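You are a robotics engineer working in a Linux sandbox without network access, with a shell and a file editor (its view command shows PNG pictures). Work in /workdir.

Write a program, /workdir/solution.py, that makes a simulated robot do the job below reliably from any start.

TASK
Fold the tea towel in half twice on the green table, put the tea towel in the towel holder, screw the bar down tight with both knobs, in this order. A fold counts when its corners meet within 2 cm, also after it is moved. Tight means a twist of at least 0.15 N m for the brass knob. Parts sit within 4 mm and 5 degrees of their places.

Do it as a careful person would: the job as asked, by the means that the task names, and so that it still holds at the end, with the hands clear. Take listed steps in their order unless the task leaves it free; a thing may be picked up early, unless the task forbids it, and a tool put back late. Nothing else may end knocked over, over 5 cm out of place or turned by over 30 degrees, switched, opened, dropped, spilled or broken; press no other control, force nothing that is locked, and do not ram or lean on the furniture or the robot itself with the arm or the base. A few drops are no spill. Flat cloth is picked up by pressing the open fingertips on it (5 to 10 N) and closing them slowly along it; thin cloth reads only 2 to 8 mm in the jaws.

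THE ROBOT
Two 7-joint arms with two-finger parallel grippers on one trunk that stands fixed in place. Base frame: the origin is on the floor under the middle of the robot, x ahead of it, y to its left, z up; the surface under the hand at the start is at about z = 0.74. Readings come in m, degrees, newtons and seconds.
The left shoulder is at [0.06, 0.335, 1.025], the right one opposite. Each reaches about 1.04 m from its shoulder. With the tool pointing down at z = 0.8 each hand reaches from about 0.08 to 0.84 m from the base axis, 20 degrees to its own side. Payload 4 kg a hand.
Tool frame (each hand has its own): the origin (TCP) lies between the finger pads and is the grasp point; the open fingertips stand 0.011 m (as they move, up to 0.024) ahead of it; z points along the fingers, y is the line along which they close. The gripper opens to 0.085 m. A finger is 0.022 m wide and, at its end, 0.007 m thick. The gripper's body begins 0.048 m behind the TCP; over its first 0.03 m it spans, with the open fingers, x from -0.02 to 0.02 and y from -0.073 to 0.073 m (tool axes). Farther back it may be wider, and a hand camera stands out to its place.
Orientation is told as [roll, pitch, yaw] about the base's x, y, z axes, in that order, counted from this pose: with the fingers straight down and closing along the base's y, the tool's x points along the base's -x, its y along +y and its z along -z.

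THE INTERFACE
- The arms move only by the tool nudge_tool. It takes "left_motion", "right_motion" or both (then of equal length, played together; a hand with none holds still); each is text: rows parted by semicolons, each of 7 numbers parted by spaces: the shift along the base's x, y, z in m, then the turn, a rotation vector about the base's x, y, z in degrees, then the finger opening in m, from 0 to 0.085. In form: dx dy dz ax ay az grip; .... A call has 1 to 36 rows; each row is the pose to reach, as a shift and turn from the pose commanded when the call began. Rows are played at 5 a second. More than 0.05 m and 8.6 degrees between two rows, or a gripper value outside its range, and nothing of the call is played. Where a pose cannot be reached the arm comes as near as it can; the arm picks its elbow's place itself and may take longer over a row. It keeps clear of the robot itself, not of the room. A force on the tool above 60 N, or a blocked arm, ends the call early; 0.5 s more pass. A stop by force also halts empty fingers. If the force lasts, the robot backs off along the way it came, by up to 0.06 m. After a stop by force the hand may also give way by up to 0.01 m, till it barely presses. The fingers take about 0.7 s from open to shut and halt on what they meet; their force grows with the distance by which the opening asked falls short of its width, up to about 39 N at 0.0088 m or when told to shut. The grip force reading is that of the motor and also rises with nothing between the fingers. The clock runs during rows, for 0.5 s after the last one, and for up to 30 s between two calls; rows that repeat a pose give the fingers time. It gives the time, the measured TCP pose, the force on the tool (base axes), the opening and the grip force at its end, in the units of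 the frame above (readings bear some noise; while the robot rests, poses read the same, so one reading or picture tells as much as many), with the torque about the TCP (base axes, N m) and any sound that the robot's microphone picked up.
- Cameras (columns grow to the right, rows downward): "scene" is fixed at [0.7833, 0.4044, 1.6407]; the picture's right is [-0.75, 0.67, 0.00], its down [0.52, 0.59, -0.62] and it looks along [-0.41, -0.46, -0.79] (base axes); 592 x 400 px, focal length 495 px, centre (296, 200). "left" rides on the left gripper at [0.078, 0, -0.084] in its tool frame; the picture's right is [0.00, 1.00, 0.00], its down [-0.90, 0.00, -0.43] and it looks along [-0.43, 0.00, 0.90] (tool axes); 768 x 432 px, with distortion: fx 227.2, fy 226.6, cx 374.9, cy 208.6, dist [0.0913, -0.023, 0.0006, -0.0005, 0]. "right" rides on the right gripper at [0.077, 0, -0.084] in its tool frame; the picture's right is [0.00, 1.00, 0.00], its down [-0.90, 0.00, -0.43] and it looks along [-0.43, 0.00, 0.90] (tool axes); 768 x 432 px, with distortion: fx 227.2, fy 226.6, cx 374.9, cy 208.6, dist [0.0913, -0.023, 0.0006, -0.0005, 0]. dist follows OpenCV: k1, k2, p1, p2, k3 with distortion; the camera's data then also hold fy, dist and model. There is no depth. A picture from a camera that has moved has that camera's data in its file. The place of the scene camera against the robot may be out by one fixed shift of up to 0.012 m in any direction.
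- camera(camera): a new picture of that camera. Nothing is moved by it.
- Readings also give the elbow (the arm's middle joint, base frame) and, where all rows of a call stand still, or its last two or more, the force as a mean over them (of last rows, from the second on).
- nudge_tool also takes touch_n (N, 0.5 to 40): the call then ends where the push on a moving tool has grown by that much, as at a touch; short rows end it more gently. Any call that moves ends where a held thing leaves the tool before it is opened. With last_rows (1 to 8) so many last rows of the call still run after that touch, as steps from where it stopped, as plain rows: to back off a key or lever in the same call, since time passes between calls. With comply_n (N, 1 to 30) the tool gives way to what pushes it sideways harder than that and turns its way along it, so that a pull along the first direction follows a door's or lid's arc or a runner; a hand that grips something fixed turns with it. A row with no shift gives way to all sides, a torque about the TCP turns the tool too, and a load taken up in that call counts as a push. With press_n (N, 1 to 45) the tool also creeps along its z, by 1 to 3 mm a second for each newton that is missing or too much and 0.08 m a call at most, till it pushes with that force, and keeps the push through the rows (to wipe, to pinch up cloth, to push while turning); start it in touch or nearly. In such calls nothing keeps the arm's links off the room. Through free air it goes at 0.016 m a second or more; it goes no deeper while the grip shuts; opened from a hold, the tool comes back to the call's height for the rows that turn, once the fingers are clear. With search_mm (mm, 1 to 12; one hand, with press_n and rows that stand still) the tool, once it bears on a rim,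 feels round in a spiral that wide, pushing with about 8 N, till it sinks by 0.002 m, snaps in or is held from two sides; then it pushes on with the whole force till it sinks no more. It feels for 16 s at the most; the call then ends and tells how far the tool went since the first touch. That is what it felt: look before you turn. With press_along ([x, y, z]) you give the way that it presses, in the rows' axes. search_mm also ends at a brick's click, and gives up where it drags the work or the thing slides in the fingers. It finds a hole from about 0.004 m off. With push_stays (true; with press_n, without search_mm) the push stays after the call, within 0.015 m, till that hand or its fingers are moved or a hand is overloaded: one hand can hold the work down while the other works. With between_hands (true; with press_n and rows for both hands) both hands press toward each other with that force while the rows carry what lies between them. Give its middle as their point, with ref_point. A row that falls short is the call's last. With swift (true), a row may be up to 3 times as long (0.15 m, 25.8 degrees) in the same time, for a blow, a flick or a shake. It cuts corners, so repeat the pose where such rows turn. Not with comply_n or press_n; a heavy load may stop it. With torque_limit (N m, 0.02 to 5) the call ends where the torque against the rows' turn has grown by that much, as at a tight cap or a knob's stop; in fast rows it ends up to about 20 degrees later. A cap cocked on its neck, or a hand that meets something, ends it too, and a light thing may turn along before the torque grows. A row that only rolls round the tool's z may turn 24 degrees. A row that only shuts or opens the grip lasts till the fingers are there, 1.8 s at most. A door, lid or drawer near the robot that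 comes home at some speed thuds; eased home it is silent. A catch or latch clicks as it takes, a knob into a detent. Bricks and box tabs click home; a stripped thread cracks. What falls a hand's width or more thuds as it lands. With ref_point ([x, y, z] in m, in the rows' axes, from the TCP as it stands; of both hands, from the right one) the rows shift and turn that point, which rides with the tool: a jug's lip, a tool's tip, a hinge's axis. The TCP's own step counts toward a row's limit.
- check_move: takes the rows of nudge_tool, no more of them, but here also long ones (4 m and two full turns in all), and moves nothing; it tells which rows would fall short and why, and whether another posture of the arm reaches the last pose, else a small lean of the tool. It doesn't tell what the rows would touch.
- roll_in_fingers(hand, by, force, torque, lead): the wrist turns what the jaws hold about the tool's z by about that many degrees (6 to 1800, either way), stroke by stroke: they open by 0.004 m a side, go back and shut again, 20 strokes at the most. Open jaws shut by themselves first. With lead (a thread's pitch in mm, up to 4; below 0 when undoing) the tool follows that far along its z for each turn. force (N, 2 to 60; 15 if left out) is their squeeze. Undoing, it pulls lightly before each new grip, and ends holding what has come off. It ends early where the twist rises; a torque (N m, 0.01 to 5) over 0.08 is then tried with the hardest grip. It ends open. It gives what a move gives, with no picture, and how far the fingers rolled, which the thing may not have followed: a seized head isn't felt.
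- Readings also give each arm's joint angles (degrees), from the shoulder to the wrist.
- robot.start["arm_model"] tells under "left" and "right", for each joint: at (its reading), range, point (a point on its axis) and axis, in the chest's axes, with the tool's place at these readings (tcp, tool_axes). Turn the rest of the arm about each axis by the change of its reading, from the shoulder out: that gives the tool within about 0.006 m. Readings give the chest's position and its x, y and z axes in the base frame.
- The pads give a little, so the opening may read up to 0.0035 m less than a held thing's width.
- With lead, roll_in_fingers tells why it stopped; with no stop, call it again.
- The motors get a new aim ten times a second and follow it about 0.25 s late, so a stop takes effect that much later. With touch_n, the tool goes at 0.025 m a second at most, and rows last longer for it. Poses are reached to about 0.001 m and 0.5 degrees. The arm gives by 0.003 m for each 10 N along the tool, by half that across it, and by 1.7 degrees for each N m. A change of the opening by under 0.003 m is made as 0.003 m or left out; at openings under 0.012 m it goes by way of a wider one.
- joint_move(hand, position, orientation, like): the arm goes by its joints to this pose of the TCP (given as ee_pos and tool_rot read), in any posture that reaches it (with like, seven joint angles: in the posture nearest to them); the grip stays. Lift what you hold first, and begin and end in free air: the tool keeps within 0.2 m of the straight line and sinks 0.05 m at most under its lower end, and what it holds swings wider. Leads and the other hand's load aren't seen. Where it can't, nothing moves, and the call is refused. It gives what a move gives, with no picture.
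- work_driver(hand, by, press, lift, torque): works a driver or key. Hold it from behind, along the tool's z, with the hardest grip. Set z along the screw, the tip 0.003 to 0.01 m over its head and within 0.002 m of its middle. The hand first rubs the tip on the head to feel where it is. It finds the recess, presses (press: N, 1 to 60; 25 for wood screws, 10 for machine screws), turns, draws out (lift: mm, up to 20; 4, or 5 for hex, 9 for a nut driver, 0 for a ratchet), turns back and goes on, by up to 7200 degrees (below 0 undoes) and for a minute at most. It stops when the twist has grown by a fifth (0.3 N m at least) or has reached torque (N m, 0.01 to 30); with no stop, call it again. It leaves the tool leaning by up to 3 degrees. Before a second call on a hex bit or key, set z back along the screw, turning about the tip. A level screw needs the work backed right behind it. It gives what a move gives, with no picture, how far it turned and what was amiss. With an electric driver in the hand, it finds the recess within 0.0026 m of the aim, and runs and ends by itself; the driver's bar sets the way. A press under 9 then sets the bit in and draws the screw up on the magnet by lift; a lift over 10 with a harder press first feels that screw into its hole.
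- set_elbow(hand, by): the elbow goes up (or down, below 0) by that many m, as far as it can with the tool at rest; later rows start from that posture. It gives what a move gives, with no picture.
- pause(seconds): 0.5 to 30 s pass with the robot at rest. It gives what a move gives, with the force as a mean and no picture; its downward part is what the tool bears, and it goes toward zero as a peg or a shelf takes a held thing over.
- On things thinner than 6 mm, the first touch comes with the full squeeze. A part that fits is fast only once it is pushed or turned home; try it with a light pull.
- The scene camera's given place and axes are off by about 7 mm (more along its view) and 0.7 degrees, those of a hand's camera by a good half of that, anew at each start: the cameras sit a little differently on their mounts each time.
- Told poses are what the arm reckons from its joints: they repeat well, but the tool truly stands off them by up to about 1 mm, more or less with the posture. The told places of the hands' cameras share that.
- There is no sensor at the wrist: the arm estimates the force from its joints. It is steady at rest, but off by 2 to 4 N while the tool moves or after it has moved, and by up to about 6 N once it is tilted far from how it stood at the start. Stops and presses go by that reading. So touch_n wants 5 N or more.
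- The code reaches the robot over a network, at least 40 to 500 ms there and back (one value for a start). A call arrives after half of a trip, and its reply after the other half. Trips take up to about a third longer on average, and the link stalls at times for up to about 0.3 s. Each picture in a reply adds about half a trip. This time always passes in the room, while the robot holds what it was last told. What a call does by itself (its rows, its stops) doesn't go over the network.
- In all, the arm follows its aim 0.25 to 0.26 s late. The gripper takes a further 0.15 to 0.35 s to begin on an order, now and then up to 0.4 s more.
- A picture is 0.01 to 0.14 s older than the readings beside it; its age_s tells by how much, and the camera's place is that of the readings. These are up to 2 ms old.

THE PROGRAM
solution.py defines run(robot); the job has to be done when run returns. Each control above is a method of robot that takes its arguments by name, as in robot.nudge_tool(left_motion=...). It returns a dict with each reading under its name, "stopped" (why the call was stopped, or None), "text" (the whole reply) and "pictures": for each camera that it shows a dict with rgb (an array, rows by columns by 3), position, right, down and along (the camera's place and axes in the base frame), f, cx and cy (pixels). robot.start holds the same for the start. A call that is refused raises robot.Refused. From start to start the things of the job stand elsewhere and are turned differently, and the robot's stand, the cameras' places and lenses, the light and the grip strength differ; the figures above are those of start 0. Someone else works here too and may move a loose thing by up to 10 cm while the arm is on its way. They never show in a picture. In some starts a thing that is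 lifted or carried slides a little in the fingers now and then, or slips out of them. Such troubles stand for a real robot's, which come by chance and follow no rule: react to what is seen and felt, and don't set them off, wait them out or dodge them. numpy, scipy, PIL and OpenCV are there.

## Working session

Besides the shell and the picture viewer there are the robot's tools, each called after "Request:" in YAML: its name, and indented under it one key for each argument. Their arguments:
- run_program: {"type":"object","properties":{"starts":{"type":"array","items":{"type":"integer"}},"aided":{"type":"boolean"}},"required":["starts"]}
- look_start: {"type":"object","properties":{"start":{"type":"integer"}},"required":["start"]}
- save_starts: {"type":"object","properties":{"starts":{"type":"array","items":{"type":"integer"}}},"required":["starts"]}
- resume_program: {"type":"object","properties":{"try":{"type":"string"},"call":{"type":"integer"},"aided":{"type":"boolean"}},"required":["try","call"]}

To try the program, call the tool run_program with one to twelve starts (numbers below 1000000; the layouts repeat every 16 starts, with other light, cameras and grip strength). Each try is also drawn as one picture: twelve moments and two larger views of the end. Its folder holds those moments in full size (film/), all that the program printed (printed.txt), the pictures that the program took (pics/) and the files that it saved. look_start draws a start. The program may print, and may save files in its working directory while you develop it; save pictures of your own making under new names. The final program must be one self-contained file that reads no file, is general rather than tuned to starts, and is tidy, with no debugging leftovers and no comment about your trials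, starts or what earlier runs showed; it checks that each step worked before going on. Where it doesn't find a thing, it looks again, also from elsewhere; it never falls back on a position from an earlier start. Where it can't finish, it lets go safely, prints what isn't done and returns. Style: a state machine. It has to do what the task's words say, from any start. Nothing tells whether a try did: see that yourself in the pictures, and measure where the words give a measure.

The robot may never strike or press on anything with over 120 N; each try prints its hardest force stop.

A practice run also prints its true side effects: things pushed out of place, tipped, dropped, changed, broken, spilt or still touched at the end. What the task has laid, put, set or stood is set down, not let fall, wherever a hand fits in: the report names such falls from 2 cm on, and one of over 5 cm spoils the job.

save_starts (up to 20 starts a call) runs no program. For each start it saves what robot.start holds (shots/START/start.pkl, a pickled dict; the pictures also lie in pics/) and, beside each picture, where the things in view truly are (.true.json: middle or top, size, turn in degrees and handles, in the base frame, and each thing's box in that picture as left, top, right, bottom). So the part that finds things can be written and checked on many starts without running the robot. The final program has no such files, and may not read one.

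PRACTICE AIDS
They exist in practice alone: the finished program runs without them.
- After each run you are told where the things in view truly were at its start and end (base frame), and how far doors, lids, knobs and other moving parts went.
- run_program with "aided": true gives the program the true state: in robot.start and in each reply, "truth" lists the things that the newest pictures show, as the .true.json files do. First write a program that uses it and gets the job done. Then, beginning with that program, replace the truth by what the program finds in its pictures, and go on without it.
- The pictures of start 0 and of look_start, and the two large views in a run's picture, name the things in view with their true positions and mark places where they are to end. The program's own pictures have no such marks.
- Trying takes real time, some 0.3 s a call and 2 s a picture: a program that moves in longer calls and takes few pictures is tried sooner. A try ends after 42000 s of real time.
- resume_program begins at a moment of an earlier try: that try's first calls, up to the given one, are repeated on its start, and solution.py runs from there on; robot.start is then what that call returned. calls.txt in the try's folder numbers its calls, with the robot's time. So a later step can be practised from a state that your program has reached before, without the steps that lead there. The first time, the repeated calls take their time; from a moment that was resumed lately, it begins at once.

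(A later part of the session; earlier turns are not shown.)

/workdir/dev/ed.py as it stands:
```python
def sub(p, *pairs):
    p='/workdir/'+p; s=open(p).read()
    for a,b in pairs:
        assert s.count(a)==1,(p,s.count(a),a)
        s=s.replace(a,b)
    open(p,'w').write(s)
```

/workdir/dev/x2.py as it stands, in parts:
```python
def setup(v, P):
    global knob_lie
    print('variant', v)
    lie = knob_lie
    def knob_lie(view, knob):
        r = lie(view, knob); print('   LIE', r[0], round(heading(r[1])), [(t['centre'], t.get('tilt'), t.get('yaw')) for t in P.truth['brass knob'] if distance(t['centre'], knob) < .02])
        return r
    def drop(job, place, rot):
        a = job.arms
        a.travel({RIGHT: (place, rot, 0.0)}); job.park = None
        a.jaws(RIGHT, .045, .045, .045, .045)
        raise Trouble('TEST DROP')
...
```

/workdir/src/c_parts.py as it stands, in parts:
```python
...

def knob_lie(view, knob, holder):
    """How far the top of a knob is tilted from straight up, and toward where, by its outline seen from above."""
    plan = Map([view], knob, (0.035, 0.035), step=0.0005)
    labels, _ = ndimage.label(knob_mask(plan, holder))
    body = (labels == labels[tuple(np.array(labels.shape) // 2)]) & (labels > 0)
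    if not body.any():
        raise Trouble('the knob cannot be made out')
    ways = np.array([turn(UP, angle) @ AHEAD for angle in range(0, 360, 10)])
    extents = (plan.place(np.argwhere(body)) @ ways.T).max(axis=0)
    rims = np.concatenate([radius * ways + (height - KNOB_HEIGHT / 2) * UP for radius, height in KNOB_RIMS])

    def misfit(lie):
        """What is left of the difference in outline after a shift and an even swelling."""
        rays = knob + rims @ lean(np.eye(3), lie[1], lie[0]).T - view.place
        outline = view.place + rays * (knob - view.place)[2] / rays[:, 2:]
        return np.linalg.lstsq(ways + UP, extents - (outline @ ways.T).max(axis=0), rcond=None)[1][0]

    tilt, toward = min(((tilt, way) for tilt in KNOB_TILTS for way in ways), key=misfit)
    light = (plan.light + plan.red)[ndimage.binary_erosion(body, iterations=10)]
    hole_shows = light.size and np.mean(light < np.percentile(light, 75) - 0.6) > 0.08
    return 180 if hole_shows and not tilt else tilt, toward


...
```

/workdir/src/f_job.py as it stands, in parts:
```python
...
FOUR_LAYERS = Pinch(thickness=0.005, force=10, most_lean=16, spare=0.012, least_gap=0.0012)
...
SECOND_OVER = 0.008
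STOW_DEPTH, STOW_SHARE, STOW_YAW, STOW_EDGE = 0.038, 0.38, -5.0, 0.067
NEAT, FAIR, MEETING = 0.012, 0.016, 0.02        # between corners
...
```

```bash
cd /workdir; cat dev/x3.py; cat dev/sq.py; cat dev/pr.sh; ls runs | tail -30
```

```text
def setup(v, P):
    global STOW_DEPTH, STOW_SHARE, STOW_YAW
    STOW_DEPTH, STOW_SHARE, STOW_YAW = [(0.038, 0.38, -5), (0.046, 0.38, -5), (0.038, 0.46, -2), (0.046, 0.46, -2)][v % 4]
    print('variant', v, STOW_DEPTH, STOW_SHARE)
    return 'lay_bar'
import sys,re,glob
exec(open('/workdir/dev/lg.py').read())
import itertools
def corners(g,i):
    for j in range(i,-1,-1):
        o=g.L[j][2]; T=o.get('truth') if isinstance(o,dict) else None
        if T:
            T=T['things'] if isinstance(T,dict) else T
            for t in T:
                if t['name']=='tea towel' and 'own_corners' in t: return np.array(t['own_corners'])
def rel(c): return ' '.join('%3d,%3d'%tuple(r) for r in (1000*(c[[2,3,0]]-c[1]))[:,:2].round())+' m%2d'%round(1000*max(np.linalg.norm(a-b) for a,b in itertools.combinations(c,2)))
if __name__=='__main__':
  for d in sorted(glob.glob('/workdir/runs/%s_start*'%sys.argv[1]),key=lambda d:int(d.split('start')[1])):
    run=d.split('/')[-1]; g=Log(run); txt=open(d+'/printed.txt').read()
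    st=[i for i,l in enumerate(g.L) if l[3]=='stow']
    if not st: print(run,'no stow'); continue
    nud=[i for i in st if g.L[i][0]=='nudge_tool']
    k=[n for n,i in enumerate(nud) if 'press_n' in g.L[i][1]][0]
    gaps=[round(1000*g.L[i][2]['right_finger_gap'],1) for i in nud[k+1:k+4]]
    end=[i for i,l in enumerate(g.L) if l[3]=='check_stowed'][-1]
    c=corners(g,st[-1])
    print(run[4:].ljust(8),re.search('variant (.*)',txt).group(1).ljust(14),'pre',rel(corners(g,st[0])),'| pinch',rel(corners(g,nud[k+1])),gaps,'| stow',rel(c),'y%d'%(1000*(c[1,1]+.265)),'| end',rel(corners(g,end)),re.findall(r'After step 3.*?(\d+) mm',txt), re.findall(r'^\w+: .*',txt,re.M))
#!/bin/bash
# pr.sh run starts...
r=$1; shift
for s in "$@"; do echo "== $s"; grep -v 'PARTS\|SAW lift_edge\|SAW find_end\|SAW find_holder\|^>> clear_way\|^>> check\|^>> survey\|^>> fold\|^>> stow\|^variant\|TRUE END\|TRUE check_towel\|^\.\.\.\|After step 1 the [a-z]* corners are . mm' /workdir/runs/${r}_start$s/printed.txt | sed 's/np.float64//g; s/, /,/g' | cut -c1-160 ; done
023_start4
023_start5
023_start6
023_start7
023_start8
023_start9
024_start12
024_start13
024_start14
024_start15
024_start32
024_start33
024_start34
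024_start35
024_start36
024_start37
024_start38
024_start39
027_start0
027_start1
027_start11
027_start2
027_start3
027_start32
027_start4
027_start5
027_start6
027_start7
027_start8
027_start9
```

```bash
cd /workdir; python3 - <<'E'
exec(open('/workdir/dev/ed.py').read())
sub('src/f_job.py',("STOW_EDGE = 0.038, 0.38, -5.0, 0.067","STOW_EDGE = 0.03, 0.3, -7.0, 0.067"))
sub('dev/x2.py',("def knob_lie(view, knob):","def knob_lie(view, knob, holder):"),("r = lie(view, knob);","r = lie(view, knob, holder);"),
 ("    print('variant', v)\n","    FOUR_LAYERS.force = [10, 14][v % 2]\n    print('variant', v, FOUR_LAYERS.force)\n"))
E
grep -n "def knob_lie" -A32 src/c_parts.py; dev/build.sh x2.py; timeout 500 python3 dev/mock.py 2>&1 | tail -15
```

```text
123:def knob_lie(view, knob, holder):
124-    """How far the top of a knob is tilted from straight up, and toward where, by its outline seen from above."""
125-    plan = Map([view], knob, (0.035, 0.035), step=0.0005)
126-    labels, _ = ndimage.label(knob_mask(plan, holder))
127-    body = (labels == labels[tuple(np.array(labels.shape) // 2)]) & (labels > 0)
128-    if not body.any():
129-        raise Trouble('the knob cannot be made out')
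130-    ways = np.array([turn(UP, angle) @ AHEAD for angle in range(0, 360, 10)])
131-    extents = (plan.place(np.argwhere(body)) @ ways.T).max(axis=0)
132-    rims = np.concatenate([radius * ways + (height - KNOB_HEIGHT / 2) * UP for radius, height in KNOB_RIMS])
133-
134-    def misfit(lie):
135-        """What is left of the difference in outline after a shift and an even swelling."""
136-        rays = knob + rims @ lean(np.eye(3), lie[1], lie[0]).T - view.place
137-        outline = view.place + rays * (knob - view.place)[2] / rays[:, 2:]
138-        return np.linalg.lstsq(ways + UP, extents - (outline @ ways.T).max(axis=0), rcond=None)[1][0]
139-
140-    tilt, toward = min(((tilt, way) for tilt in KNOB_TILTS for way in ways), key=misfit)
141-    light = (plan.light + plan.red)[ndimage.binary_erosion(body, iterations=10)]
142-    hole_shows = light.size and np.mean(light < np.percentile(light, 75) - 0.6) > 0.08
143-    return 180 if hole_shows and not tilt else tilt, toward
144-
145-
146-def find_oblong(plan, contrast, length, width, least):
147-    """The oblong of this size along whose rim the contrast most exceeds that around it, or None."""
148-    depth = ndimage.distance_transform_edt(np.pad(np.ones((int(length / plan.step), int(width / plan.step))), 6))
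149-    rim, ring = (depth > 0) & (depth < 7), depth == 0
150-    template = (rim / rim.sum() - ring / ring.sum()).astype(np.float32)
151-    middle, best = (np.array(contrast.shape) - 1) / 2, (least, None)
152-    for angle in np.arange(-45, 45.1, 1.5):
153-        warp = cv2.getRotationMatrix2D(tuple(middle[::-1]), -angle, 1)
154-        turned = cv2.warpAffine(contrast.astype(np.float32), warp, contrast.shape[::-1])
155-        _, score, _, corner = cv2.minMaxLoc(cv2.matchTemplate(turned, template, cv2.TM_CCORR))
1724 solution.py
>> clear_way t=54 cpu=35
>> fold_twice t=54 cpu=35
>> check_towel t=84 cpu=45
After step 2 the left corners are 1 mm apart.
>> clear_way t=96 cpu=51
>> stow t=105 cpu=57
>> check_stowed t=139 cpu=63
After step 3 the left corners are 1 mm apart.
>> lay_bar t=157 cpu=73
>> set_knob t=197 cpu=87
>> tighten_knob t=246 cpu=104
>> set_knob t=462 cpu=105
>> tighten_knob t=508 cpu=121
The job is done.
END t 731.1999999999978 calls 267 [ 0.51491 -0.26479  0.778  ] [array([ 0.37316   , -0.26469   ,  0.79400063]), array([ 0.65719, -0.26469,  0.794  ])] [ 0.51466 -0.27114] 2
```

Request:
run_program:
  starts: [0,1,2,3,4,5,6,7,8,9,10,11]
  aided: true

```text
start 0: the program ran to its end; ended at 1621 s after 465 calls; force stops 0; side effects: none; picture: runs/028_start0/film.png
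truly, at the start (base frame, m): tea towel middle [0.585, 0.08, 0.741], its own corners [[0.802, -0.074, 0.741], [0.804, 0.237, 0.741], [0.366, 0.238, 0.741], [0.367, -0.077, 0.742]], 99% lying open; green table top [0.675, 0.29, 0.74], turned 90.0 degrees; towel holder top [0.515, -0.265, 0.748], turned -180.0 degrees; holder bar middle [0.5, -0.097, 0.748], turned -179.0 degrees; brass knob middle [0.718, -0.122, 0.749], turned 95.0 degrees; brass knob middle [0.749, -0.182, 0.749], turned 97.0 degrees; towel holder middle [0.515, -0.265, 0.772], turned -180.0 degrees
truly, at the end (base frame, m): tea towel middle [0.51, -0.268, 0.752], its own corners [[0.609, -0.191, 0.755], [0.598, -0.181, 0.749], [0.601, -0.181, 0.75], [0.609, -0.182, 0.754]], 26% lying open; towel holder top [0.515, -0.266, 0.748], turned 180.0 degrees; holder bar middle [0.516, -0.266, 0.786], turned 180.0 degrees; brass knob middle [0.657, -0.266, 0.803], turned -170.0 degrees; brass knob middle [0.373, -0.265, 0.803], turned 3.0 degrees; towel holder middle [0.515, -0.266, 0.772], turned 180.0 degrees; yellow t-shirt middle [0.601, 0.53, 0.742], its own corners (two of the hem, then the upper outer ends) [[0.369, 0.364, 0.742], [0.369, 0.697, 0.742], [0.716, 0.783, 0.743], [0.716, 0.278, 0.743]], the middle of its top edge [0.804, 0.53, 0.742], 100% lying open

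start 1: the program ran to its end; ended at 1518 s after 553 calls; force stops 0; side effects: none; picture: runs/028_start1/film.png
truly, at the start (base frame, m): tea towel middle [0.585, 0.08, 0.741], its own corners [[0.802, -0.074, 0.741], [0.804, 0.237, 0.741], [0.366, 0.238, 0.741], [0.367, -0.077, 0.742]], 99% lying open; green table top [0.675, 0.29, 0.74], turned 90.0 degrees; towel holder top [0.515, -0.265, 0.748], turned -180.0 degrees; holder bar middle [0.517, -0.117, 0.748], turned 177.0 degrees; brass knob middle [0.743, -0.156, 0.749], turned 117.0 degrees; brass knob middle [0.714, -0.248, 0.749], turned 73.0 degrees; towel holder middle [0.515, -0.265, 0.772], turned -180.0 degrees
truly, at the end (base frame, m): tea towel middle [0.513, -0.26, 0.751], its own corners [[0.612, -0.186, 0.756], [0.611, -0.181, 0.749], [0.612, -0.178, 0.751], [0.614, -0.177, 0.755]], 26% lying open; green table top [0.675, 0.29, 0.74], turned 90.0 degrees; towel holder top [0.515, -0.265, 0.748], turned -180.0 degrees; holder bar middle [0.515, -0.264, 0.786], turned -180.0 degrees; brass knob middle [0.373, -0.265, 0.803], turned 90.0 degrees; brass knob middle [0.657, -0.265, 0.803], turned 109.0 degrees; towel holder middle [0.515, -0.265, 0.772], turned -180.0 degrees; yellow t-shirt middle [0.601, 0.53, 0.742], its own corners (two of the hem, then the upper outer ends) [[0.369, 0.364, 0.742], [0.369, 0.697, 0.742], [0.716, 0.783, 0.743], [0.716, 0.278, 0.743]], the middle of its top edge [0.804, 0.53, 0.742], 100% lying open

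start 2: the program ran to its end; ended at 1294 s after 820 calls; force stops 0; side effects: none; picture: runs/028_start2/film.png
truly, at the start (base frame, m): tea towel middle [0.585, 0.08, 0.741], its own corners [[0.802, -0.074, 0.741], [0.804, 0.237, 0.741], [0.366, 0.238, 0.741], [0.367, -0.077, 0.742]], 99% lying open; green table top [0.675, 0.29, 0.74], turned 90.0 degrees; towel holder top [0.515, -0.265, 0.748], turned -180.0 degrees; holder bar middle [0.543, -0.095, 0.748], turned -180.0 degrees; brass knob middle [0.77, -0.172, 0.749], turned 67.0 degrees; brass knob middle [0.745, -0.125, 0.749], turned 75.0 degrees; towel holder middle [0.515, -0.265, 0.772], turned -180.0 degrees
truly, at the end (base frame, m): tea towel middle [0.514, -0.266, 0.752], its own corners [[0.613, -0.187, 0.755], [0.603, -0.18, 0.749], [0.606, -0.181, 0.751], [0.614, -0.181, 0.753]], 26% lying open; towel holder top [0.515, -0.265, 0.748], turned -180.0 degrees; holder bar middle [0.515, -0.265, 0.786], turned 180.0 degrees; brass knob middle [0.554, -0.24, 0.763], turned 146.0 degrees; brass knob middle [0.725, -0.263, 0.751], turned -110.0 degrees; towel holder middle [0.515, -0.265, 0.772], turned -180.0 degrees; yellow t-shirt middle [0.601, 0.53, 0.742], its own corners (two of the hem, then the upper outer ends) [[0.369, 0.364, 0.742], [0.369, 0.697, 0.742], [0.716, 0.783, 0.743], [0.716, 0.278, 0.743]], the middle of its top edge [0.804, 0.53, 0.742], 100% lying open

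start 3: the program ran to its end; ended at 1885 s after 938 calls; force stops 0; side effects: none; picture: runs/028_start3/film.png
truly, at the start (base frame, m): tea towel middle [0.585, 0.08, 0.741], its own corners [[0.802, -0.074, 0.741], [0.804, 0.237, 0.741], [0.366, 0.238, 0.741], [0.367, -0.077, 0.742]], 99% lying open; green table top [0.675, 0.29, 0.74], turned 90.0 degrees; towel holder top [0.515, -0.265, 0.748], turned -180.0 degrees; holder bar middle [0.512, -0.113, 0.748], turned 174.0 degrees; brass knob middle [0.746, -0.096, 0.749], turned 69.0 degrees; brass knob middle [0.712, -0.143, 0.749], turned 83.0 degrees; towel holder middle [0.515, -0.265, 0.772], turned -180.0 degrees; yellow t-shirt middle [0.601, 0.53, 0.742], its own corners (two of the hem, then the upper outer ends) [[0.369, 0.364, 0.742], [0.369, 0.697, 0.742], [0.716, 0.783, 0.743], [0.716, 0.278, 0.743]], the middle of its top edge [0.804, 0.53, 0.742], 100% lying open
truly, at the end (base frame, m): tea towel middle [0.518, -0.277, 0.752], its own corners [[0.618, -0.271, 0.756], [0.602, -0.183, 0.749], [0.616, -0.186, 0.749], [0.623, -0.259, 0.763]], 26% lying open; towel holder top [0.515, -0.265, 0.748], turned 180.0 degrees; holder bar middle [0.515, -0.265, 0.786], turned -180.0 degrees; brass knob middle [0.724, -0.264, 0.749], turned 72.0 degrees; brass knob middle [0.615, -0.262, 0.803], turned 18.0 degrees; towel holder middle [0.515, -0.265, 0.772], turned 180.0 degrees; yellow t-shirt middle [0.601, 0.53, 0.742], its own corners (two of the hem, then the upper outer ends) [[0.369, 0.364, 0.742], [0.369, 0.697, 0.742], [0.716, 0.783, 0.743], [0.716, 0.278, 0.743]], the middle of its top edge [0.804, 0.53, 0.742], 100% lying open

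start 4: the program ran to its end; ended at 1552 s after 644 calls; force stops 0; side effects: none; picture: runs/028_start4/film.png
truly, at the start (base frame, m): tea towel middle [0.585, 0.08, 0.741], its own corners [[0.802, -0.074, 0.741], [0.804, 0.237, 0.741], [0.366, 0.238, 0.741], [0.367, -0.077, 0.742]], 99% lying open; green table top [0.675, 0.29, 0.74], turned 90.0 degrees; towel holder top [0.515, -0.265, 0.748], turned -180.0 degrees; holder bar middle [0.514, -0.119, 0.748], turned -178.0 degrees; brass knob middle [0.726, -0.111, 0.749], turned 80.0 degrees; brass knob middle [0.754, -0.249, 0.749], turned 66.0 degrees; towel holder middle [0.515, -0.265, 0.772], turned -180.0 degrees
truly, at the end (base frame, m): tea towel middle [0.509, -0.258, 0.751], its own corners [[0.593, -0.177, 0.769], [0.592, -0.168, 0.749], [0.594, -0.164, 0.749], [0.589, -0.164, 0.754]], 27% lying open; green table top [0.675, 0.29, 0.74], turned 90.0 degrees; towel holder top [0.515, -0.266, 0.748], turned 180.0 degrees; holder bar middle [0.514, -0.267, 0.786], turned 180.0 degrees; brass knob middle [0.373, -0.265, 0.803], turned -59.0 degrees; brass knob middle [0.657, -0.266, 0.803], turned -25.0 degrees; towel holder middle [0.515, -0.266, 0.772], turned 180.0 degrees; yellow t-shirt middle [0.601, 0.53, 0.742], its own corners (two of the hem, then the upper outer ends) [[0.369, 0.364, 0.742], [0.369, 0.697, 0.742], [0.716, 0.783, 0.743], [0.716, 0.278, 0.743]], the middle of its top edge [0.804, 0.53, 0.742], 100% lying open

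start 5: the program ran to its end; ended at 1936 s after 892 calls; force stops 0; side effects: none; picture: runs/028_start5/film.png
truly, at the start (base frame, m): tea towel middle [0.585, 0.08, 0.741], its own corners [[0.802, -0.074, 0.741], [0.804, 0.237, 0.741], [0.366, 0.238, 0.741], [0.367, -0.077, 0.742]], 99% lying open; green table top [0.675, 0.29, 0.74], turned 90.0 degrees; towel holder top [0.515, -0.265, 0.748], turned -180.0 degrees; holder bar middle [0.515, -0.109, 0.748], turned -176.0 degrees; brass knob middle [0.759, -0.148, 0.749], turned 118.0 degrees; brass knob middle [0.72, -0.228, 0.749], turned 94.0 degrees; towel holder middle [0.515, -0.265, 0.772], turned -180.0 degrees
truly, at the end (base frame, m): tea towel middle [0.509, -0.261, 0.753], its own corners [[0.595, -0.172, 0.763], [0.592, -0.181, 0.749], [0.595, -0.165, 0.75], [0.594, -0.165, 0.755]], 26% lying open; green table top [0.675, 0.29, 0.74], turned 90.0 degrees; towel holder top [0.515, -0.266, 0.748], turned 180.0 degrees; holder bar middle [0.514, -0.266, 0.786], turned 180.0 degrees; brass knob middle [0.373, -0.266, 0.803], turned -57.0 degrees; brass knob middle [0.657, -0.267, 0.803], turned 0.0 degrees; towel holder middle [0.515, -0.266, 0.772], turned 180.0 degrees; yellow t-shirt middle [0.601, 0.53, 0.742], its own corners (two of the hem, then the upper outer ends) [[0.369, 0.364, 0.742], [0.369, 0.697, 0.742], [0.716, 0.783, 0.743], [0.716, 0.278, 0.743]], the middle of its top edge [0.804, 0.53, 0.742], 100% lying open

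start 6: the program ran to its end; ended at 973 s after 290 calls; force stops 0; side effects: towel knob1 is still touched; picture: runs/028_start6/film.png
truly, at the start (base frame, m): tea towel middle [0.585, 0.08, 0.741], its own corners [[0.802, -0.075, 0.741], [0.804, 0.236, 0.741], [0.366, 0.237, 0.741], [0.367, -0.077, 0.742]], 99% lying open; green table top [0.675, 0.29, 0.74], turned 90.0 degrees; towel holder top [0.515, -0.265, 0.748], turned -180.0 degrees; holder bar middle [0.595, -0.1, 0.748], turned 180.0 degrees; brass knob middle [0.758, -0.15, 0.749], turned 63.0 degrees; brass knob middle [0.765, -0.226, 0.749], turned 62.0 degrees; towel holder middle [0.515, -0.265, 0.772], turned -180.0 degrees
truly, at the end (base frame, m): tea towel middle [0.51, -0.266, 0.753], its own corners [[0.604, -0.189, 0.754], [0.594, -0.18, 0.749], [0.596, -0.179, 0.751], [0.6, -0.179, 0.754]], 26% lying open; green table top [0.675, 0.29, 0.74], turned 90.0 degrees; towel holder top [0.515, -0.265, 0.748], turned 180.0 degrees; holder bar middle [0.514, -0.266, 0.786], turned 180.0 degrees; brass knob middle [0.636, -0.226, 0.759], turned 91.0 degrees; brass knob middle [0.501, -0.258, 0.847], turned 35.0 degrees; towel holder middle [0.515, -0.265, 0.772], turned 180.0 degrees; yellow t-shirt middle [0.601, 0.53, 0.742], its own corners (two of the hem, then the upper outer ends) [[0.37, 0.363, 0.742], [0.37, 0.696, 0.742], [0.716, 0.782, 0.743], [0.716, 0.278, 0.743]], the middle of its top edge [0.804, 0.53, 0.742], 100% lying open; filter leaflet middle [0.648, -0.15, 0.533], turned -90.0 degrees

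start 7: the program ran to its end; ended at 2358 s after 1343 calls; force stops 0; side effects: none; picture: runs/028_start7/film.png
truly, at the start (base frame, m): tea towel middle [0.585, 0.08, 0.741], its own corners [[0.802, -0.074, 0.741], [0.804, 0.237, 0.741], [0.366, 0.238, 0.741], [0.367, -0.077, 0.742]], 99% lying open; green table top [0.675, 0.29, 0.74], turned 90.0 degrees; towel holder top [0.515, -0.265, 0.748], turned -180.0 degrees; holder bar middle [0.5, -0.105, 0.748], turned -176.0 degrees; brass knob middle [0.695, -0.098, 0.749], turned 69.0 degrees; brass knob middle [0.712, -0.163, 0.749], turned 119.0 degrees; towel holder middle [0.515, -0.265, 0.772], turned -180.0 degrees
truly, at the end (base frame, m): tea towel middle [0.51, -0.266, 0.752], its own corners [[0.611, -0.185, 0.754], [0.598, -0.178, 0.749], [0.601, -0.179, 0.75], [0.61, -0.18, 0.753]], 27% lying open; green table top [0.675, 0.29, 0.74], turned 90.0 degrees; towel holder top [0.515, -0.266, 0.748], turned -180.0 degrees; holder bar middle [0.515, -0.266, 0.786], turned -180.0 degrees; brass knob middle [0.614, -0.265, 0.803], turned 32.0 degrees; brass knob middle [0.373, -0.267, 0.803], turned 12.0 degrees; towel holder middle [0.515, -0.266, 0.772], turned -180.0 degrees; yellow t-shirt middle [0.601, 0.53, 0.742], its own corners (two of the hem, then the upper outer ends) [[0.369, 0.364, 0.742], [0.369, 0.697, 0.742], [0.716, 0.783, 0.743], [0.716, 0.278, 0.743]], the middle of its top edge [0.804, 0.53, 0.742], 100% lying open

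start 8: the program ran to its end; ended at 2062 s after 837 calls; force stops 0; side effects: none; picture: runs/028_start8/film.png
truly, at the start (base frame, m): tea towel middle [0.585, 0.08, 0.741], its own corners [[0.802, -0.074, 0.741], [0.804, 0.237, 0.741], [0.366, 0.238, 0.741], [0.367, -0.077, 0.742]], 99% lying open; green table top [0.675, 0.29, 0.74], turned 90.0 degrees; towel holder top [0.515, -0.265, 0.748], turned -180.0 degrees; holder bar middle [0.523, -0.123, 0.748], turned -177.0 degrees; brass knob middle [0.709, -0.113, 0.749], turned 72.0 degrees; brass knob middle [0.7, -0.247, 0.749], turned 90.0 degrees; towel holder middle [0.515, -0.265, 0.772], turned -180.0 degrees
truly, at the end (base frame, m): tea towel middle [0.514, -0.264, 0.753], its own corners [[0.609, -0.186, 0.754], [0.6, -0.178, 0.749], [0.602, -0.178, 0.751], [0.607, -0.176, 0.753]], 26% lying open; towel holder top [0.515, -0.265, 0.748], turned 180.0 degrees; holder bar middle [0.515, -0.266, 0.786], turned 180.0 degrees; brass knob middle [0.657, -0.266, 0.803], turned -155.0 degrees; brass knob middle [0.373, -0.265, 0.803], turned 142.0 degrees; towel holder middle [0.515, -0.265, 0.772], turned 180.0 degrees; yellow t-shirt middle [0.601, 0.53, 0.742], its own corners (two of the hem, then the upper outer ends) [[0.369, 0.364, 0.742], [0.369, 0.697, 0.742], [0.716, 0.783, 0.743], [0.716, 0.278, 0.743]], the middle of its top edge [0.804, 0.53, 0.742], 100% lying open

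start 9: the program ran to its end; ended at 1782 s after 635 calls; force stops 0; side effects: none; picture: runs/028_start9/film.png
truly, at the start (base frame, m): tea towel middle [0.585, 0.08, 0.741], its own corners [[0.802, -0.074, 0.741], [0.804, 0.237, 0.741], [0.366, 0.238, 0.741], [0.367, -0.077, 0.742]], 99% lying open; green table top [0.675, 0.29, 0.74], turned 90.0 degrees; towel holder top [0.515, -0.265, 0.748], turned -180.0 degrees; holder bar middle [0.51, -0.115, 0.748], turned 176.0 degrees; brass knob middle [0.697, -0.125, 0.749], turned 91.0 degrees; brass knob middle [0.704, -0.26, 0.749], turned 120.0 degrees; towel holder middle [0.515, -0.265, 0.772], turned -180.0 degrees
truly, at the end (base frame, m): tea towel middle [0.517, -0.258, 0.752], its own corners [[0.616, -0.19, 0.754], [0.61, -0.179, 0.749], [0.612, -0.177, 0.751], [0.616, -0.177, 0.754]], 26% lying open; green table top [0.675, 0.29, 0.74], turned 90.0 degrees; towel holder top [0.515, -0.265, 0.748], turned 179.0 degrees; holder bar middle [0.516, -0.265, 0.786], turned 180.0 degrees; brass knob middle [0.373, -0.263, 0.803], turned -96.0 degrees; brass knob middle [0.657, -0.266, 0.803], turned -35.0 degrees; towel holder middle [0.515, -0.265, 0.772], turned 179.0 degrees; yellow t-shirt middle [0.601, 0.53, 0.742], its own corners (two of the hem, then the upper outer ends) [[0.369, 0.364, 0.742], [0.369, 0.697, 0.742], [0.716, 0.783, 0.743], [0.716, 0.278, 0.743]], the middle of its top edge [0.804, 0.53, 0.742], 100% lying open

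start 10: the program ran to its end; ended at 1548 s after 839 calls; force stops 0; side effects: none; picture: runs/028_start10/film.png
truly, at the start (base frame, m): tea towel middle [0.585, 0.08, 0.741], its own corners [[0.802, -0.074, 0.741], [0.804, 0.237, 0.741], [0.366, 0.238, 0.741], [0.367, -0.077, 0.742]], 99% lying open; green table top [0.675, 0.29, 0.74], turned 90.0 degrees; towel holder top [0.515, -0.265, 0.748], turned -180.0 degrees; holder bar middle [0.52, -0.095, 0.748], turned 179.0 degrees; brass knob middle [0.736, -0.152, 0.749], turned 123.0 degrees; brass knob middle [0.731, -0.215, 0.749], turned 84.0 degrees; towel holder middle [0.515, -0.265, 0.772], turned -180.0 degrees
truly, at the end (base frame, m): tea towel middle [0.515, -0.264, 0.752], its own corners [[0.617, -0.19, 0.755], [0.605, -0.18, 0.749], [0.608, -0.18, 0.751], [0.614, -0.182, 0.754]], 26% lying open; green table top [0.675, 0.29, 0.74], turned 90.0 degrees; towel holder top [0.515, -0.265, 0.748], turned 180.0 degrees; holder bar middle [0.516, -0.266, 0.786], turned 180.0 degrees; brass knob middle [0.521, -0.241, 0.761], turned -112.0 degrees; brass knob middle [0.373, -0.265, 0.803], turned -13.0 degrees; towel holder middle [0.515, -0.265, 0.772], turned 180.0 degrees; yellow t-shirt middle [0.601, 0.53, 0.742], its own corners (two of the hem, then the upper outer ends) [[0.369, 0.364, 0.742], [0.369, 0.697, 0.742], [0.716, 0.783, 0.743], [0.716, 0.278, 0.743]], the middle of its top edge [0.804, 0.53, 0.742], 100% lying open

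start 11: the program ran to its end; ended at 1388 s after 808 calls; force stops 0; side effects: none; picture: runs/028_start11/film.png
truly, at the start (base frame, m): tea towel middle [0.585, 0.08, 0.741], its own corners [[0.802, -0.075, 0.741], [0.804, 0.236, 0.741], [0.366, 0.237, 0.741], [0.367, -0.077, 0.742]], 99% lying open; green table top [0.675, 0.29, 0.74], turned 90.0 degrees; towel holder top [0.515, -0.265, 0.748], turned -180.0 degrees; holder bar middle [0.497, -0.12, 0.748], turned 176.0 degrees; brass knob middle [0.702, -0.129, 0.749], turned 77.0 degrees; brass knob middle [0.727, -0.228, 0.749], turned 67.0 degrees; towel holder middle [0.515, -0.265, 0.772], turned -180.0 degrees
truly, at the end (base frame, m): tea towel middle [0.511, -0.264, 0.751], its own corners [[0.612, -0.189, 0.755], [0.606, -0.181, 0.749], [0.608, -0.181, 0.751], [0.61, -0.181, 0.755]], 26% lying open; towel holder top [0.515, -0.266, 0.748], turned -180.0 degrees; holder bar middle [0.514, -0.267, 0.786], turned 180.0 degrees; brass knob middle [0.614, -0.262, 0.803], turned 33.0 degrees; brass knob middle [0.373, -0.266, 0.803], turned -22.0 degrees; towel holder middle [0.515, -0.266, 0.772], turned -180.0 degrees; yellow t-shirt middle [0.601, 0.53, 0.742], its own corners (two of the hem, then the upper outer ends) [[0.37, 0.363, 0.742], [0.37, 0.696, 0.742], [0.716, 0.782, 0.743], [0.716, 0.278, 0.743]], the middle of its top edge [0.804, 0.53, 0.742], 100% lying open
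```

```bash
cd /workdir; python3 dev/sq.py 028; for s in 0 6; do echo "=== $s"; sed -n '/>> lay_bar/,$p' runs/028_start$s/printed.txt | grep -v 'SAW find_end\|SAW find_holder\|^\.\.\.' | sed 's/np.float64//g; s/, /,/g; s/PARTS.*holder b/PARTS/' | cut -c1-230; done
```

```text
start0   0 10           pre   2,  0   8,  1   4, -7 m11 | pinch   2,  0   8,  1   5, -6 m10 [4.5, 4.5, 4.5] | stow   3, -1  10, -2  11,-11 m17 y86 | end   3, -1  10, -2  11,-11 m17 ['11'] ['set_knob: TEST DROP', 'tighten_knob: TEST UNDO', 'take_knob_off: the knob does not come off', 'set_knob: the right hand fell short of its aim']
start1   1 14           pre   1,  3   2,  4  -3, -6 m15 | pinch   1,  3   2,  4  -3, -5 m14 [9.2, 5.2, 5.2] | stow   1,  1   3,  1   2,-11 m16 y85 | end   1,  2   4,  3   3, -5 m 9 ['9'] ['lay_bar: TEST DROP', 'set_knob: TEST DROP', 'set_knob: TEST DROP']
start2   2 10           pre   1,  1   8,  1   5, -7 m10 | pinch   1,  1   8,  1   6, -7 m11 [5.2, 4.8, 4.8] | stow   3, -1  11, -1  13,-11 m18 y85 | end   3,  0  11, -1  11, -6 m14 ['8'] ['lay_bar: stopped in row 3 (right hand): the held thing left the tool; the commanded pose is now the measured one', 'lay_bar: TEST DROP', 'set_knob: stopped in row 3 (right hand): the held thing left the tool; the commanded pose is now the measured one', 'set_knob: the knob could not be taken squarely where it was', 'set_knob: TEST DROP', 'set_knob: the knob has moved', 'set_knob: the knob has moved', 'set_knob: the knob has moved', 'set_knob: the knob has moved', 'set_knob: the knob has moved', 'set_knob: the knob has moved', 'set_knob: the knob has moved', 'set_knob: the knob has moved', 'set_knob: the knob has moved', 'set_knob: the knob has moved', 'set_knob: the knob has moved', 'set_knob: the knob has moved', 'set_knob: the knob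 has moved', 'set_knob: the knob has moved', 'set_knob: the knob has moved']
start3   3 14           pre   0,  2  20,-67  14,-78 m81 | pinch   1,  1  19,-68  13,-79 m81 [5.9, 5.3, 5.3] | stow   1,  1  18,-73  12,-83 m85 y83 | end  17, -6  23,-79  19,-90 m92 ['23'] ['set_knob: the knob has moved', 'set_knob: TEST DROP', 'set_knob: the part slipped from the fingers', 'tighten_knob: TEST UNDO', 'set_knob: the knob cannot be made out', 'set_knob: the knob cannot be made out', 'set_knob: the knob cannot be made out', 'set_knob: the knob cannot be made out', 'set_knob: the knob cannot be made out', 'set_knob: the knob has moved', 'set_knob: the knob cannot be made out', 'set_knob: the knob cannot be made out', 'set_knob: the knob cannot be made out', 'set_knob: the knob cannot be made out', 'set_knob: the knob cannot be made out', 'set_knob: the knob cannot be made out', 'set_knob: the knob cannot be made out', 'set_knob: the knob cannot be made out', 'set_knob: the knob cannot be made out', 'set_knob: the knob cannot be made out']
start4   4 10           pre   2,  1  -2,  3  -7, -7 m13 | pinch   2,  1  -2,  3 -11,-10 m17 [2.7, 2.4, 2.4] | stow   3,  0  -2,  0  -7,-32 m34 y99 | end   4,  3  -3,  3   1,-10 m25 ['9'] ['lay_bar: stopped in row 3 (right hand): the held thing left the tool; the commanded pose is now the measured one', 'lay_bar: TEST DROP', 'lay_bar: stopped in row 3 (right hand): the held thing left the tool; the commanded pose is now the measured one', 'set_knob: TEST DROP', 'set_knob: the right hand fell short of its aim']
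start5   5 14           pre   1,  2   1,  4  -2, -5 m 9 | pinch   1,  2   0,  4 -10, -7 m15 [5.6, 2.4, 2.4] | stow   1,  1  -3,  2 -16,-27 m33 y86 | end   3, 16   2, 16   2, 10 m17 ['10'] ['lay_bar: TEST DROP', 'lay_bar: the bar does not lie on the holder', 'set_knob: TEST DROP', 'set_knob: stopped in row 3 (right hand): the held thing left the tool; the commanded pose is now the measured one', 'set_knob: the knob has moved', 'set_knob: stopped in row 3 (right hand): the held thing left the tool; the commanded pose is now the measured one', 'set_knob: the knob could not be taken squarely where it was', 'set_knob: TEST DROP']
start6   6 10           pre   2,  0   4,  2   2, -6 m 9 | pinch   1,  0   4,  2   3, -6 m10 [4.8, 4.8, 4.8] | stow   3,  0   6,  1   9, -8 m13 y86 | end   3,  0   6,  1   9, -8 m13 ['10'] ['set_knob: TEST DROP', 'tighten_knob: TEST UNDO', 'take_knob_off: the right hand fell short of its aim', 'IndexError: list index out of range']
start7   7 14           pre   2,  0  11, -1   8,-11 m21 | pinch   1, -1  11, -2   9,-10 m15 [4.7, 4.7, 4.7] | stow   2, -1  12, -2  16,-14 m22 y88 | end   3, -1  12, -2  14, -7 m16 ['8'] ['lay_bar: TEST DROP', 'set_knob: TEST DROP', 'set_knob: the knob has moved', 'set_knob: the knob has moved', 'set_knob: the knob has moved', 'set_knob: the knob has moved', 'set_knob: the knob has moved', 'set_knob: the knob has moved', 'set_knob: the knob has moved', 'set_knob: the knob has moved', 'set_knob: the knob has moved', 'set_knob: the knob has moved', 'set_knob: the knob has moved', 'set_knob: the knob has moved', 'set_knob: the knob has moved', 'set_knob: the knob has moved', 'set_knob: the knob has moved', 'set_knob: the knob has moved', 'set_knob: the knob has moved', 'set_knob: the knob has moved']
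start8   8 10           pre   1,  0   6,  3   3, -5 m 9 | pinch   1,  1   6,  3   3, -4 m 8 [4.3, 4.3, 4.3] | stow   2,  1   8,  3   8, -6 m12 y87 | end   2,  1   8,  3   8, -6 m12 ['10'] ['lay_bar: TEST DROP', 'lay_bar: the bar has moved', 'lay_bar: stopped in row 3 (right hand): the held thing left the tool; the commanded pose is now the measured one', 'set_knob: TEST DROP', 'set_knob: the part slipped from the fingers', 'set_knob: the right hand fell short of its aim', 'set_knob: stopped in row 3 (right hand): the held thing left the tool; the commanded pose is now the measured one', 'set_knob: stopped in row 3 (right hand): the held thing left the tool; the commanded pose is now the measured one']
start9   9 14           pre   0,  2   6,  4   0, -5 m11 | pinch   0,  2   6,  4   1, -5 m10 [8.8, 4.7, 4.7] | stow   1,  1   6,  2   4,-10 m12 y88 | end   1,  1   6,  2   4,-10 m12 ['11'] ['set_knob: TEST DROP', 'set_knob: stopped in row 3 (right hand): the held thing left the tool; the commanded pose is now the measured one', 'tighten_knob: TEST UNDO', 'set_knob: the knob has moved', 'set_knob: TEST DROP']
start10  10 10          pre   2, -1   7, -1   4,-12 m22 | pinch   2, -1   7, -1   4,-11 m21 [7.6, 4.3, 4.3] | stow   3,  0   9, -2  12,-15 m20 y85 | end   3,  0   9, -2  11, -9 m15 ['11'] ['lay_bar: TEST DROP', 'set_knob: TEST DROP', 'set_knob: the knob has moved', 'set_knob: the knob has moved', 'set_knob: the knob has moved', 'set_knob: the knob has moved', 'set_knob: the knob has moved', 'set_knob: the knob has moved', 'set_knob: the knob has moved', 'set_knob: the knob has moved', 'set_knob: the knob has moved', 'set_knob: the knob has moved', 'set_knob: the knob has moved', 'set_knob: the knob has moved', 'set_knob: the knob has moved', 'set_knob: the knob has moved',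 'set_knob: the knob has moved', 'set_knob: the knob has moved', 'set_knob: the knob has moved', 'set_knob: the knob has moved']
start11  11 14          pre   1,  1   2,  2   1, -6 m 9 | pinch   1,  2   2,  2   2, -5 m 8 [4.8, 4.5, 4.5] | stow   2,  0   4,  0   7, -8 m12 y85 | end   2,  0   4,  0   7, -8 m12 ['9'] ['lay_bar: TEST DROP', 'set_knob: the knob has moved', 'set_knob: TEST DROP', 'set_knob: the knob has moved', 'set_knob: the knob has moved', 'set_knob: the knob has moved', 'set_knob: the knob has moved', 'set_knob: the knob has moved', 'set_knob: the knob has moved', 'set_knob: the knob has moved', 'set_knob: the knob has moved', 'set_knob: the knob has moved', 'set_knob: the knob has moved', 'set_knob: the knob has moved', 'set_knob: the knob has moved', 'set_knob: the knob has moved', 'set_knob: the knob has moved', 'set_knob: the knob has moved', 'set_knob: the knob has moved', 'set_knob: the knob has moved']
=== 0
>> lay_bar call 150 t=318 real=2244
   SAW find_bar (array([[ 0.3569,-0.0996, 0.756 ],
       [ 0.6412,-0.0942, 0.756 ]]),True)
   SAW take_bar [0.0006 0.0013 0.    ]
   SAW bar_in_hand {'slide': (0.0),'drop': (0.0),'rise': (-0.0)}
   SAW feel_top 0.793800036554081
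   PARTS',[0.515,-0.265,0.786],-180.0,0),('brass kn',[0.718,-0.122,0.749],95.0,0),('brass kn',[0.749,-0.182,0.749],97.0,0),('towel ho',[0.515,-0.265,0.772],-180.0,0)]
>> set_knob call 186 t=382 real=2426
   SAW bar_is_on True
   SAW find_loose_knobs (array([ 0.7174,-0.1206, 0.749 ]),[array([ 0.7492,-0.1824, 0.749 ])])
   LIE 0 0 [([0.718,-0.122,0.749],0,95.0)]
   PARTS',[0.515,-0.265,0.786],180.0,0),('brass kn',[0.687,-0.184,0.749],-43.0,0),('brass kn',[0.749,-0.182,0.749],97.0,0),('towel ho',[0.515,-0.265,0.772],-180.0,0)]
set_knob: TEST DROP
>> set_knob call 223 t=444 real=2630
   SAW bar_is_on True
   SAW find_loose_knobs (array([ 0.6864,-0.1837, 0.749 ]),[array([ 0.7493,-0.1824, 0.749 ])])
   LIE 0 0 [([0.687,-0.184,0.749],0,-43.0)]
   SAW take_knob 0
   NOTE 264 the right tool went since the first touch: [0.0021,0.0008,-0.005]
   NOTE 264 stopped in row 7 (right hand): it sank and bears again,or is held from two sides; the commanded pose is now the measured one
   PARTS',[0.515,-0.266,0.786],-180.0,0),('brass kn',[0.373,-0.265,0.809],-128.0,0),('brass kn',[0.749,-0.182,0.749],97.0,0),('towel ho',[0.515,-0.265,0.772],-180.0,0)]
>> tighten_knob call 264 t=514 real=2882
   NOTE 265 fingers rolled: 850.0
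   NOTE 265 strokes: 6
   NOTE 266 fingers rolled: 900.0
   NOTE 266 strokes: 6
   NOTE 267 fingers rolled: 398.0
   NOTE 267 strokes: 5
   NOTE 267 stopped: the twist at the wrist rose to the torque asked for
   SAW feel_top 0.8118016449032509
   PARTS',[0.515,-0.266,0.786],180.0,0),('brass kn',[0.373,-0.265,0.803],-133.0,0),('brass kn',[0.749,-0.182,0.749],97.0,0),('towel ho',[0.515,-0.265,0.772],-180.0,0)]
tighten_knob: TEST UNDO
>> take_knob_off call 276 t=707 real=4265
   SAW feel_top 0.8120000731081065
   NOTE 287 fingers rolled: -781.0
   NOTE 287 strokes: 6
   NOTE 288 fingers rolled: -720.0
   NOTE 288 strokes: 5
   NOTE 289 fingers rolled: -720.0
   NOTE 289 strokes: 5
take_knob_off: the knob does not come off
>> take_knob_off call 293 t=940 real=5951
   SAW feel_top 0.8177
   NOTE 304 fingers rolled: -240.0
   NOTE 304 strokes: 2
   NOTE 304 stopped: it has come off its thread and is still held
>> set_knob call 317 t=1018 real=6344
   SAW bar_is_on True
   SAW find_loose_knobs (array([ 0.7492,-0.1819, 0.749 ]),[array([ 0.7239,-0.2655, 0.749 ])])
   LIE 0 0 [([0.749,-0.182,0.749],0,97.0)]
   SAW take_knob 0
   PARTS',[0.516,-0.266,0.786],180.0,0),('brass kn',[0.724,-0.265,0.749],-82.0,0),('brass kn',[0.373,-0.265,0.809],10.0,0),('towel ho',[0.515,-0.265,0.772],-180.0,0)]
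>> tighten_knob call 357 t=1086 real=6563
   NOTE 358 fingers rolled: 850.0
   NOTE 358 strokes: 6
   NOTE 359 fingers rolled: 900.0
   NOTE 359 strokes: 6
   NOTE 360 fingers rolled: 420.0
   NOTE 360 strokes: 5
   NOTE 360 stopped: the twist at the wrist rose to the torque asked for
   SAW feel_top 0.8118023759742946
   PARTS',[0.516,-0.266,0.786],180.0,0),('brass kn',[0.724,-0.265,0.749],-82.0,0),('brass kn',[0.373,-0.265,0.803],2.0,0),('towel ho',[0.515,-0.265,0.772],180.0,0)]
>> set_knob call 365 t=1277 real=7753
   SAW bar_is_on True
   SAW find_loose_knobs (array([ 0.7238,-0.2655, 0.749 ]),[])
   LIE 0 0 [([0.724,-0.265,0.749],0,-82.0)]
   NOTE 401 right hand out of reach,approached as far as the arm can: row 9 (row 9: joint 4 at its end (1 is at the shoulder); short by 0.012 m and 0.0 degrees)
   PARTS',[0.516,-0.266,0.786],180.0,0),('brass kn',[0.714,-0.163,0.785],-163.0,50),('brass kn',[0.373,-0.265,0.803],2.0,0),('towel ho',[0.515,-0.265,0.772],180.0,0)]
set_knob: the right hand fell short of its aim
>> set_knob call 411 t=1354 real=8050
   SAW bar_is_on True
   SAW find_loose_knobs (array([ 0.7243,-0.2669, 0.749 ]),[])
   LIE 0 0 [([0.724,-0.266,0.749],0,-81.0)]
   SAW take_knob 0
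   PARTS',[0.515,-0.266,0.786],180.0,0),('brass kn',[0.657,-0.266,0.809],-165.0,0),('brass kn',[0.373,-0.265,0.803],2.0,0),('towel ho',[0.515,-0.266,0.772],180.0,0)]
>> tighten_knob call 451 t=1421 real=8293
   NOTE 452 fingers rolled: 810.0
   NOTE 452 strokes: 6
   NOTE 453 fingers rolled: 900.0
   NOTE 453 strokes: 6
   NOTE 454 fingers rolled: 450.0
   NOTE 454 strokes: 5
   NOTE 454 stopped: the twist at the wrist rose to the torque asked for
   SAW feel_top 0.8120026683777701
   PARTS',[0.516,-0.266,0.786],180.0,0),('brass kn',[0.657,-0.266,0.803],-170.0,0),('brass kn',[0.373,-0.265,0.803],3.0,0),('towel ho',[0.515,-0.266,0.772],180.0,0)]
The job is done.
   TRUE END c1 [0.598,-0.181,0.749] rel [[3,0,1],[11,-1,5],[11,-10,6]] max 16 top 0.766
END t=1621 real=9544
=== 6
>> lay_bar call 142 t=325 real=2167
   SAW find_bar (array([[ 0.4526,-0.1006, 0.756 ],
       [ 0.7371,-0.1019, 0.756 ]]),True)
   SAW take_bar [0.001  0.0032 0.    ]
   SAW bar_in_hand {'slide': (0.001942234074238098),'drop': (-0.0),'rise': (0.0)}
   SAW feel_top 0.7937007310757204
   PARTS',[0.514,-0.266,0.786],-180.0,0),('brass kn',[0.758,-0.15,0.749],63.0,0),('brass kn',[0.765,-0.226,0.749],62.0,0)]
>> set_knob call 181 t=396 real=2359
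   SAW bar_is_on True
   SAW find_loose_knobs (array([ 0.7585,-0.1503, 0.749 ]),[array([ 0.7658,-0.2273, 0.749 ])])
   LIE 0 0 [([0.758,-0.15,0.749],0,63.0)]
   PARTS',[0.514,-0.266,0.786],-180.0,0),('brass kn',[0.636,-0.226,0.759],91.0,90),('brass kn',[0.765,-0.226,0.749],62.0,0)]
set_knob: TEST DROP
>> set_knob call 218 t=466 real=2577
   SAW bar_is_on True
   SAW find_loose_knobs (array([ 0.7655,-0.2271, 0.749 ]),[])
   LIE 0 0 [([0.765,-0.226,0.749],0,62.0)]
   SAW take_knob 0
   PARTS',[0.514,-0.266,0.786],-180.0,0),('brass kn',[0.636,-0.225,0.759],91.0,90),('brass kn',[0.373,-0.265,0.809],-18.0,0)]
>> tighten_knob call 258 t=535 real=2824
   NOTE 259 fingers rolled: 850.0
   NOTE 259 strokes: 6
   NOTE 260 fingers rolled: 900.0
   NOTE 260 strokes: 6
   NOTE 261 fingers rolled: 420.0
   NOTE 261 strokes: 5
   NOTE 261 stopped: the twist at the wrist rose to the torque asked for
   SAW feel_top 0.8119054097807491
   PARTS',[0.514,-0.266,0.786],180.0,0),('brass kn',[0.636,-0.226,0.759],91.0,90),('brass kn',[0.373,-0.265,0.803],-17.0,0)]
tighten_knob: TEST UNDO
>> take_knob_off call 270 t=731 real=4146
   SAW feel_top 0.8119003655396417
   NOTE 281 fingers rolled: -781.0
   NOTE 281 strokes: 6
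   NOTE 282 fingers rolled: -720.0
   NOTE 282 strokes: 5
   NOTE 283 fingers rolled: -720.0
   NOTE 283 strokes: 5
   NOTE 283 stopped: it has come off its thread and is still held
   NOTE 288 right hand out of reach,approached as far as the arm can: row 3 (row 3: joint 6,7 at its end (1 is at the shoulder); short by 0.005 m and 1.0 degrees)
take_knob_off: the right hand fell short of its aim
   NOTE 290 right hand out of reach,approached as far as the arm can: row 1 (row 1: joint 6,7 at its end (1 is at the shoulder); short by 0.037 m and 3.0 degrees)
letting go: the right hand fell short of its aim
>> take_knob_off call 290 t=973 real=5718
Traceback (most recent call last):
  File "solution.py",line 1672,in run
    try: main(P)
         ~~~~^^^
  File "solution.py",line 1678,in main
    def main(P): Job(P).run()
                 ~~~~~~~~~~^^
  File "solution.py",line 933,in run
    state = state()
  File "solution.py",line 1654,in g
    try: return f(self)
                ~^^^^^^
  File "solution.py",line 1232,in take_knob_off
    arms,end,rot = self.arms,self.knobs_on[-1],facing(AHEAD)
                                ~~~~~~~~~~~~~^^^^
IndexError: list index out of range

   TRUE END c1 [0.594,-0.18,0.749] rel [[2,1,2],[6,1,5],[10,-9,5]] max 14 top 0.776
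END t=973 real=5718
```

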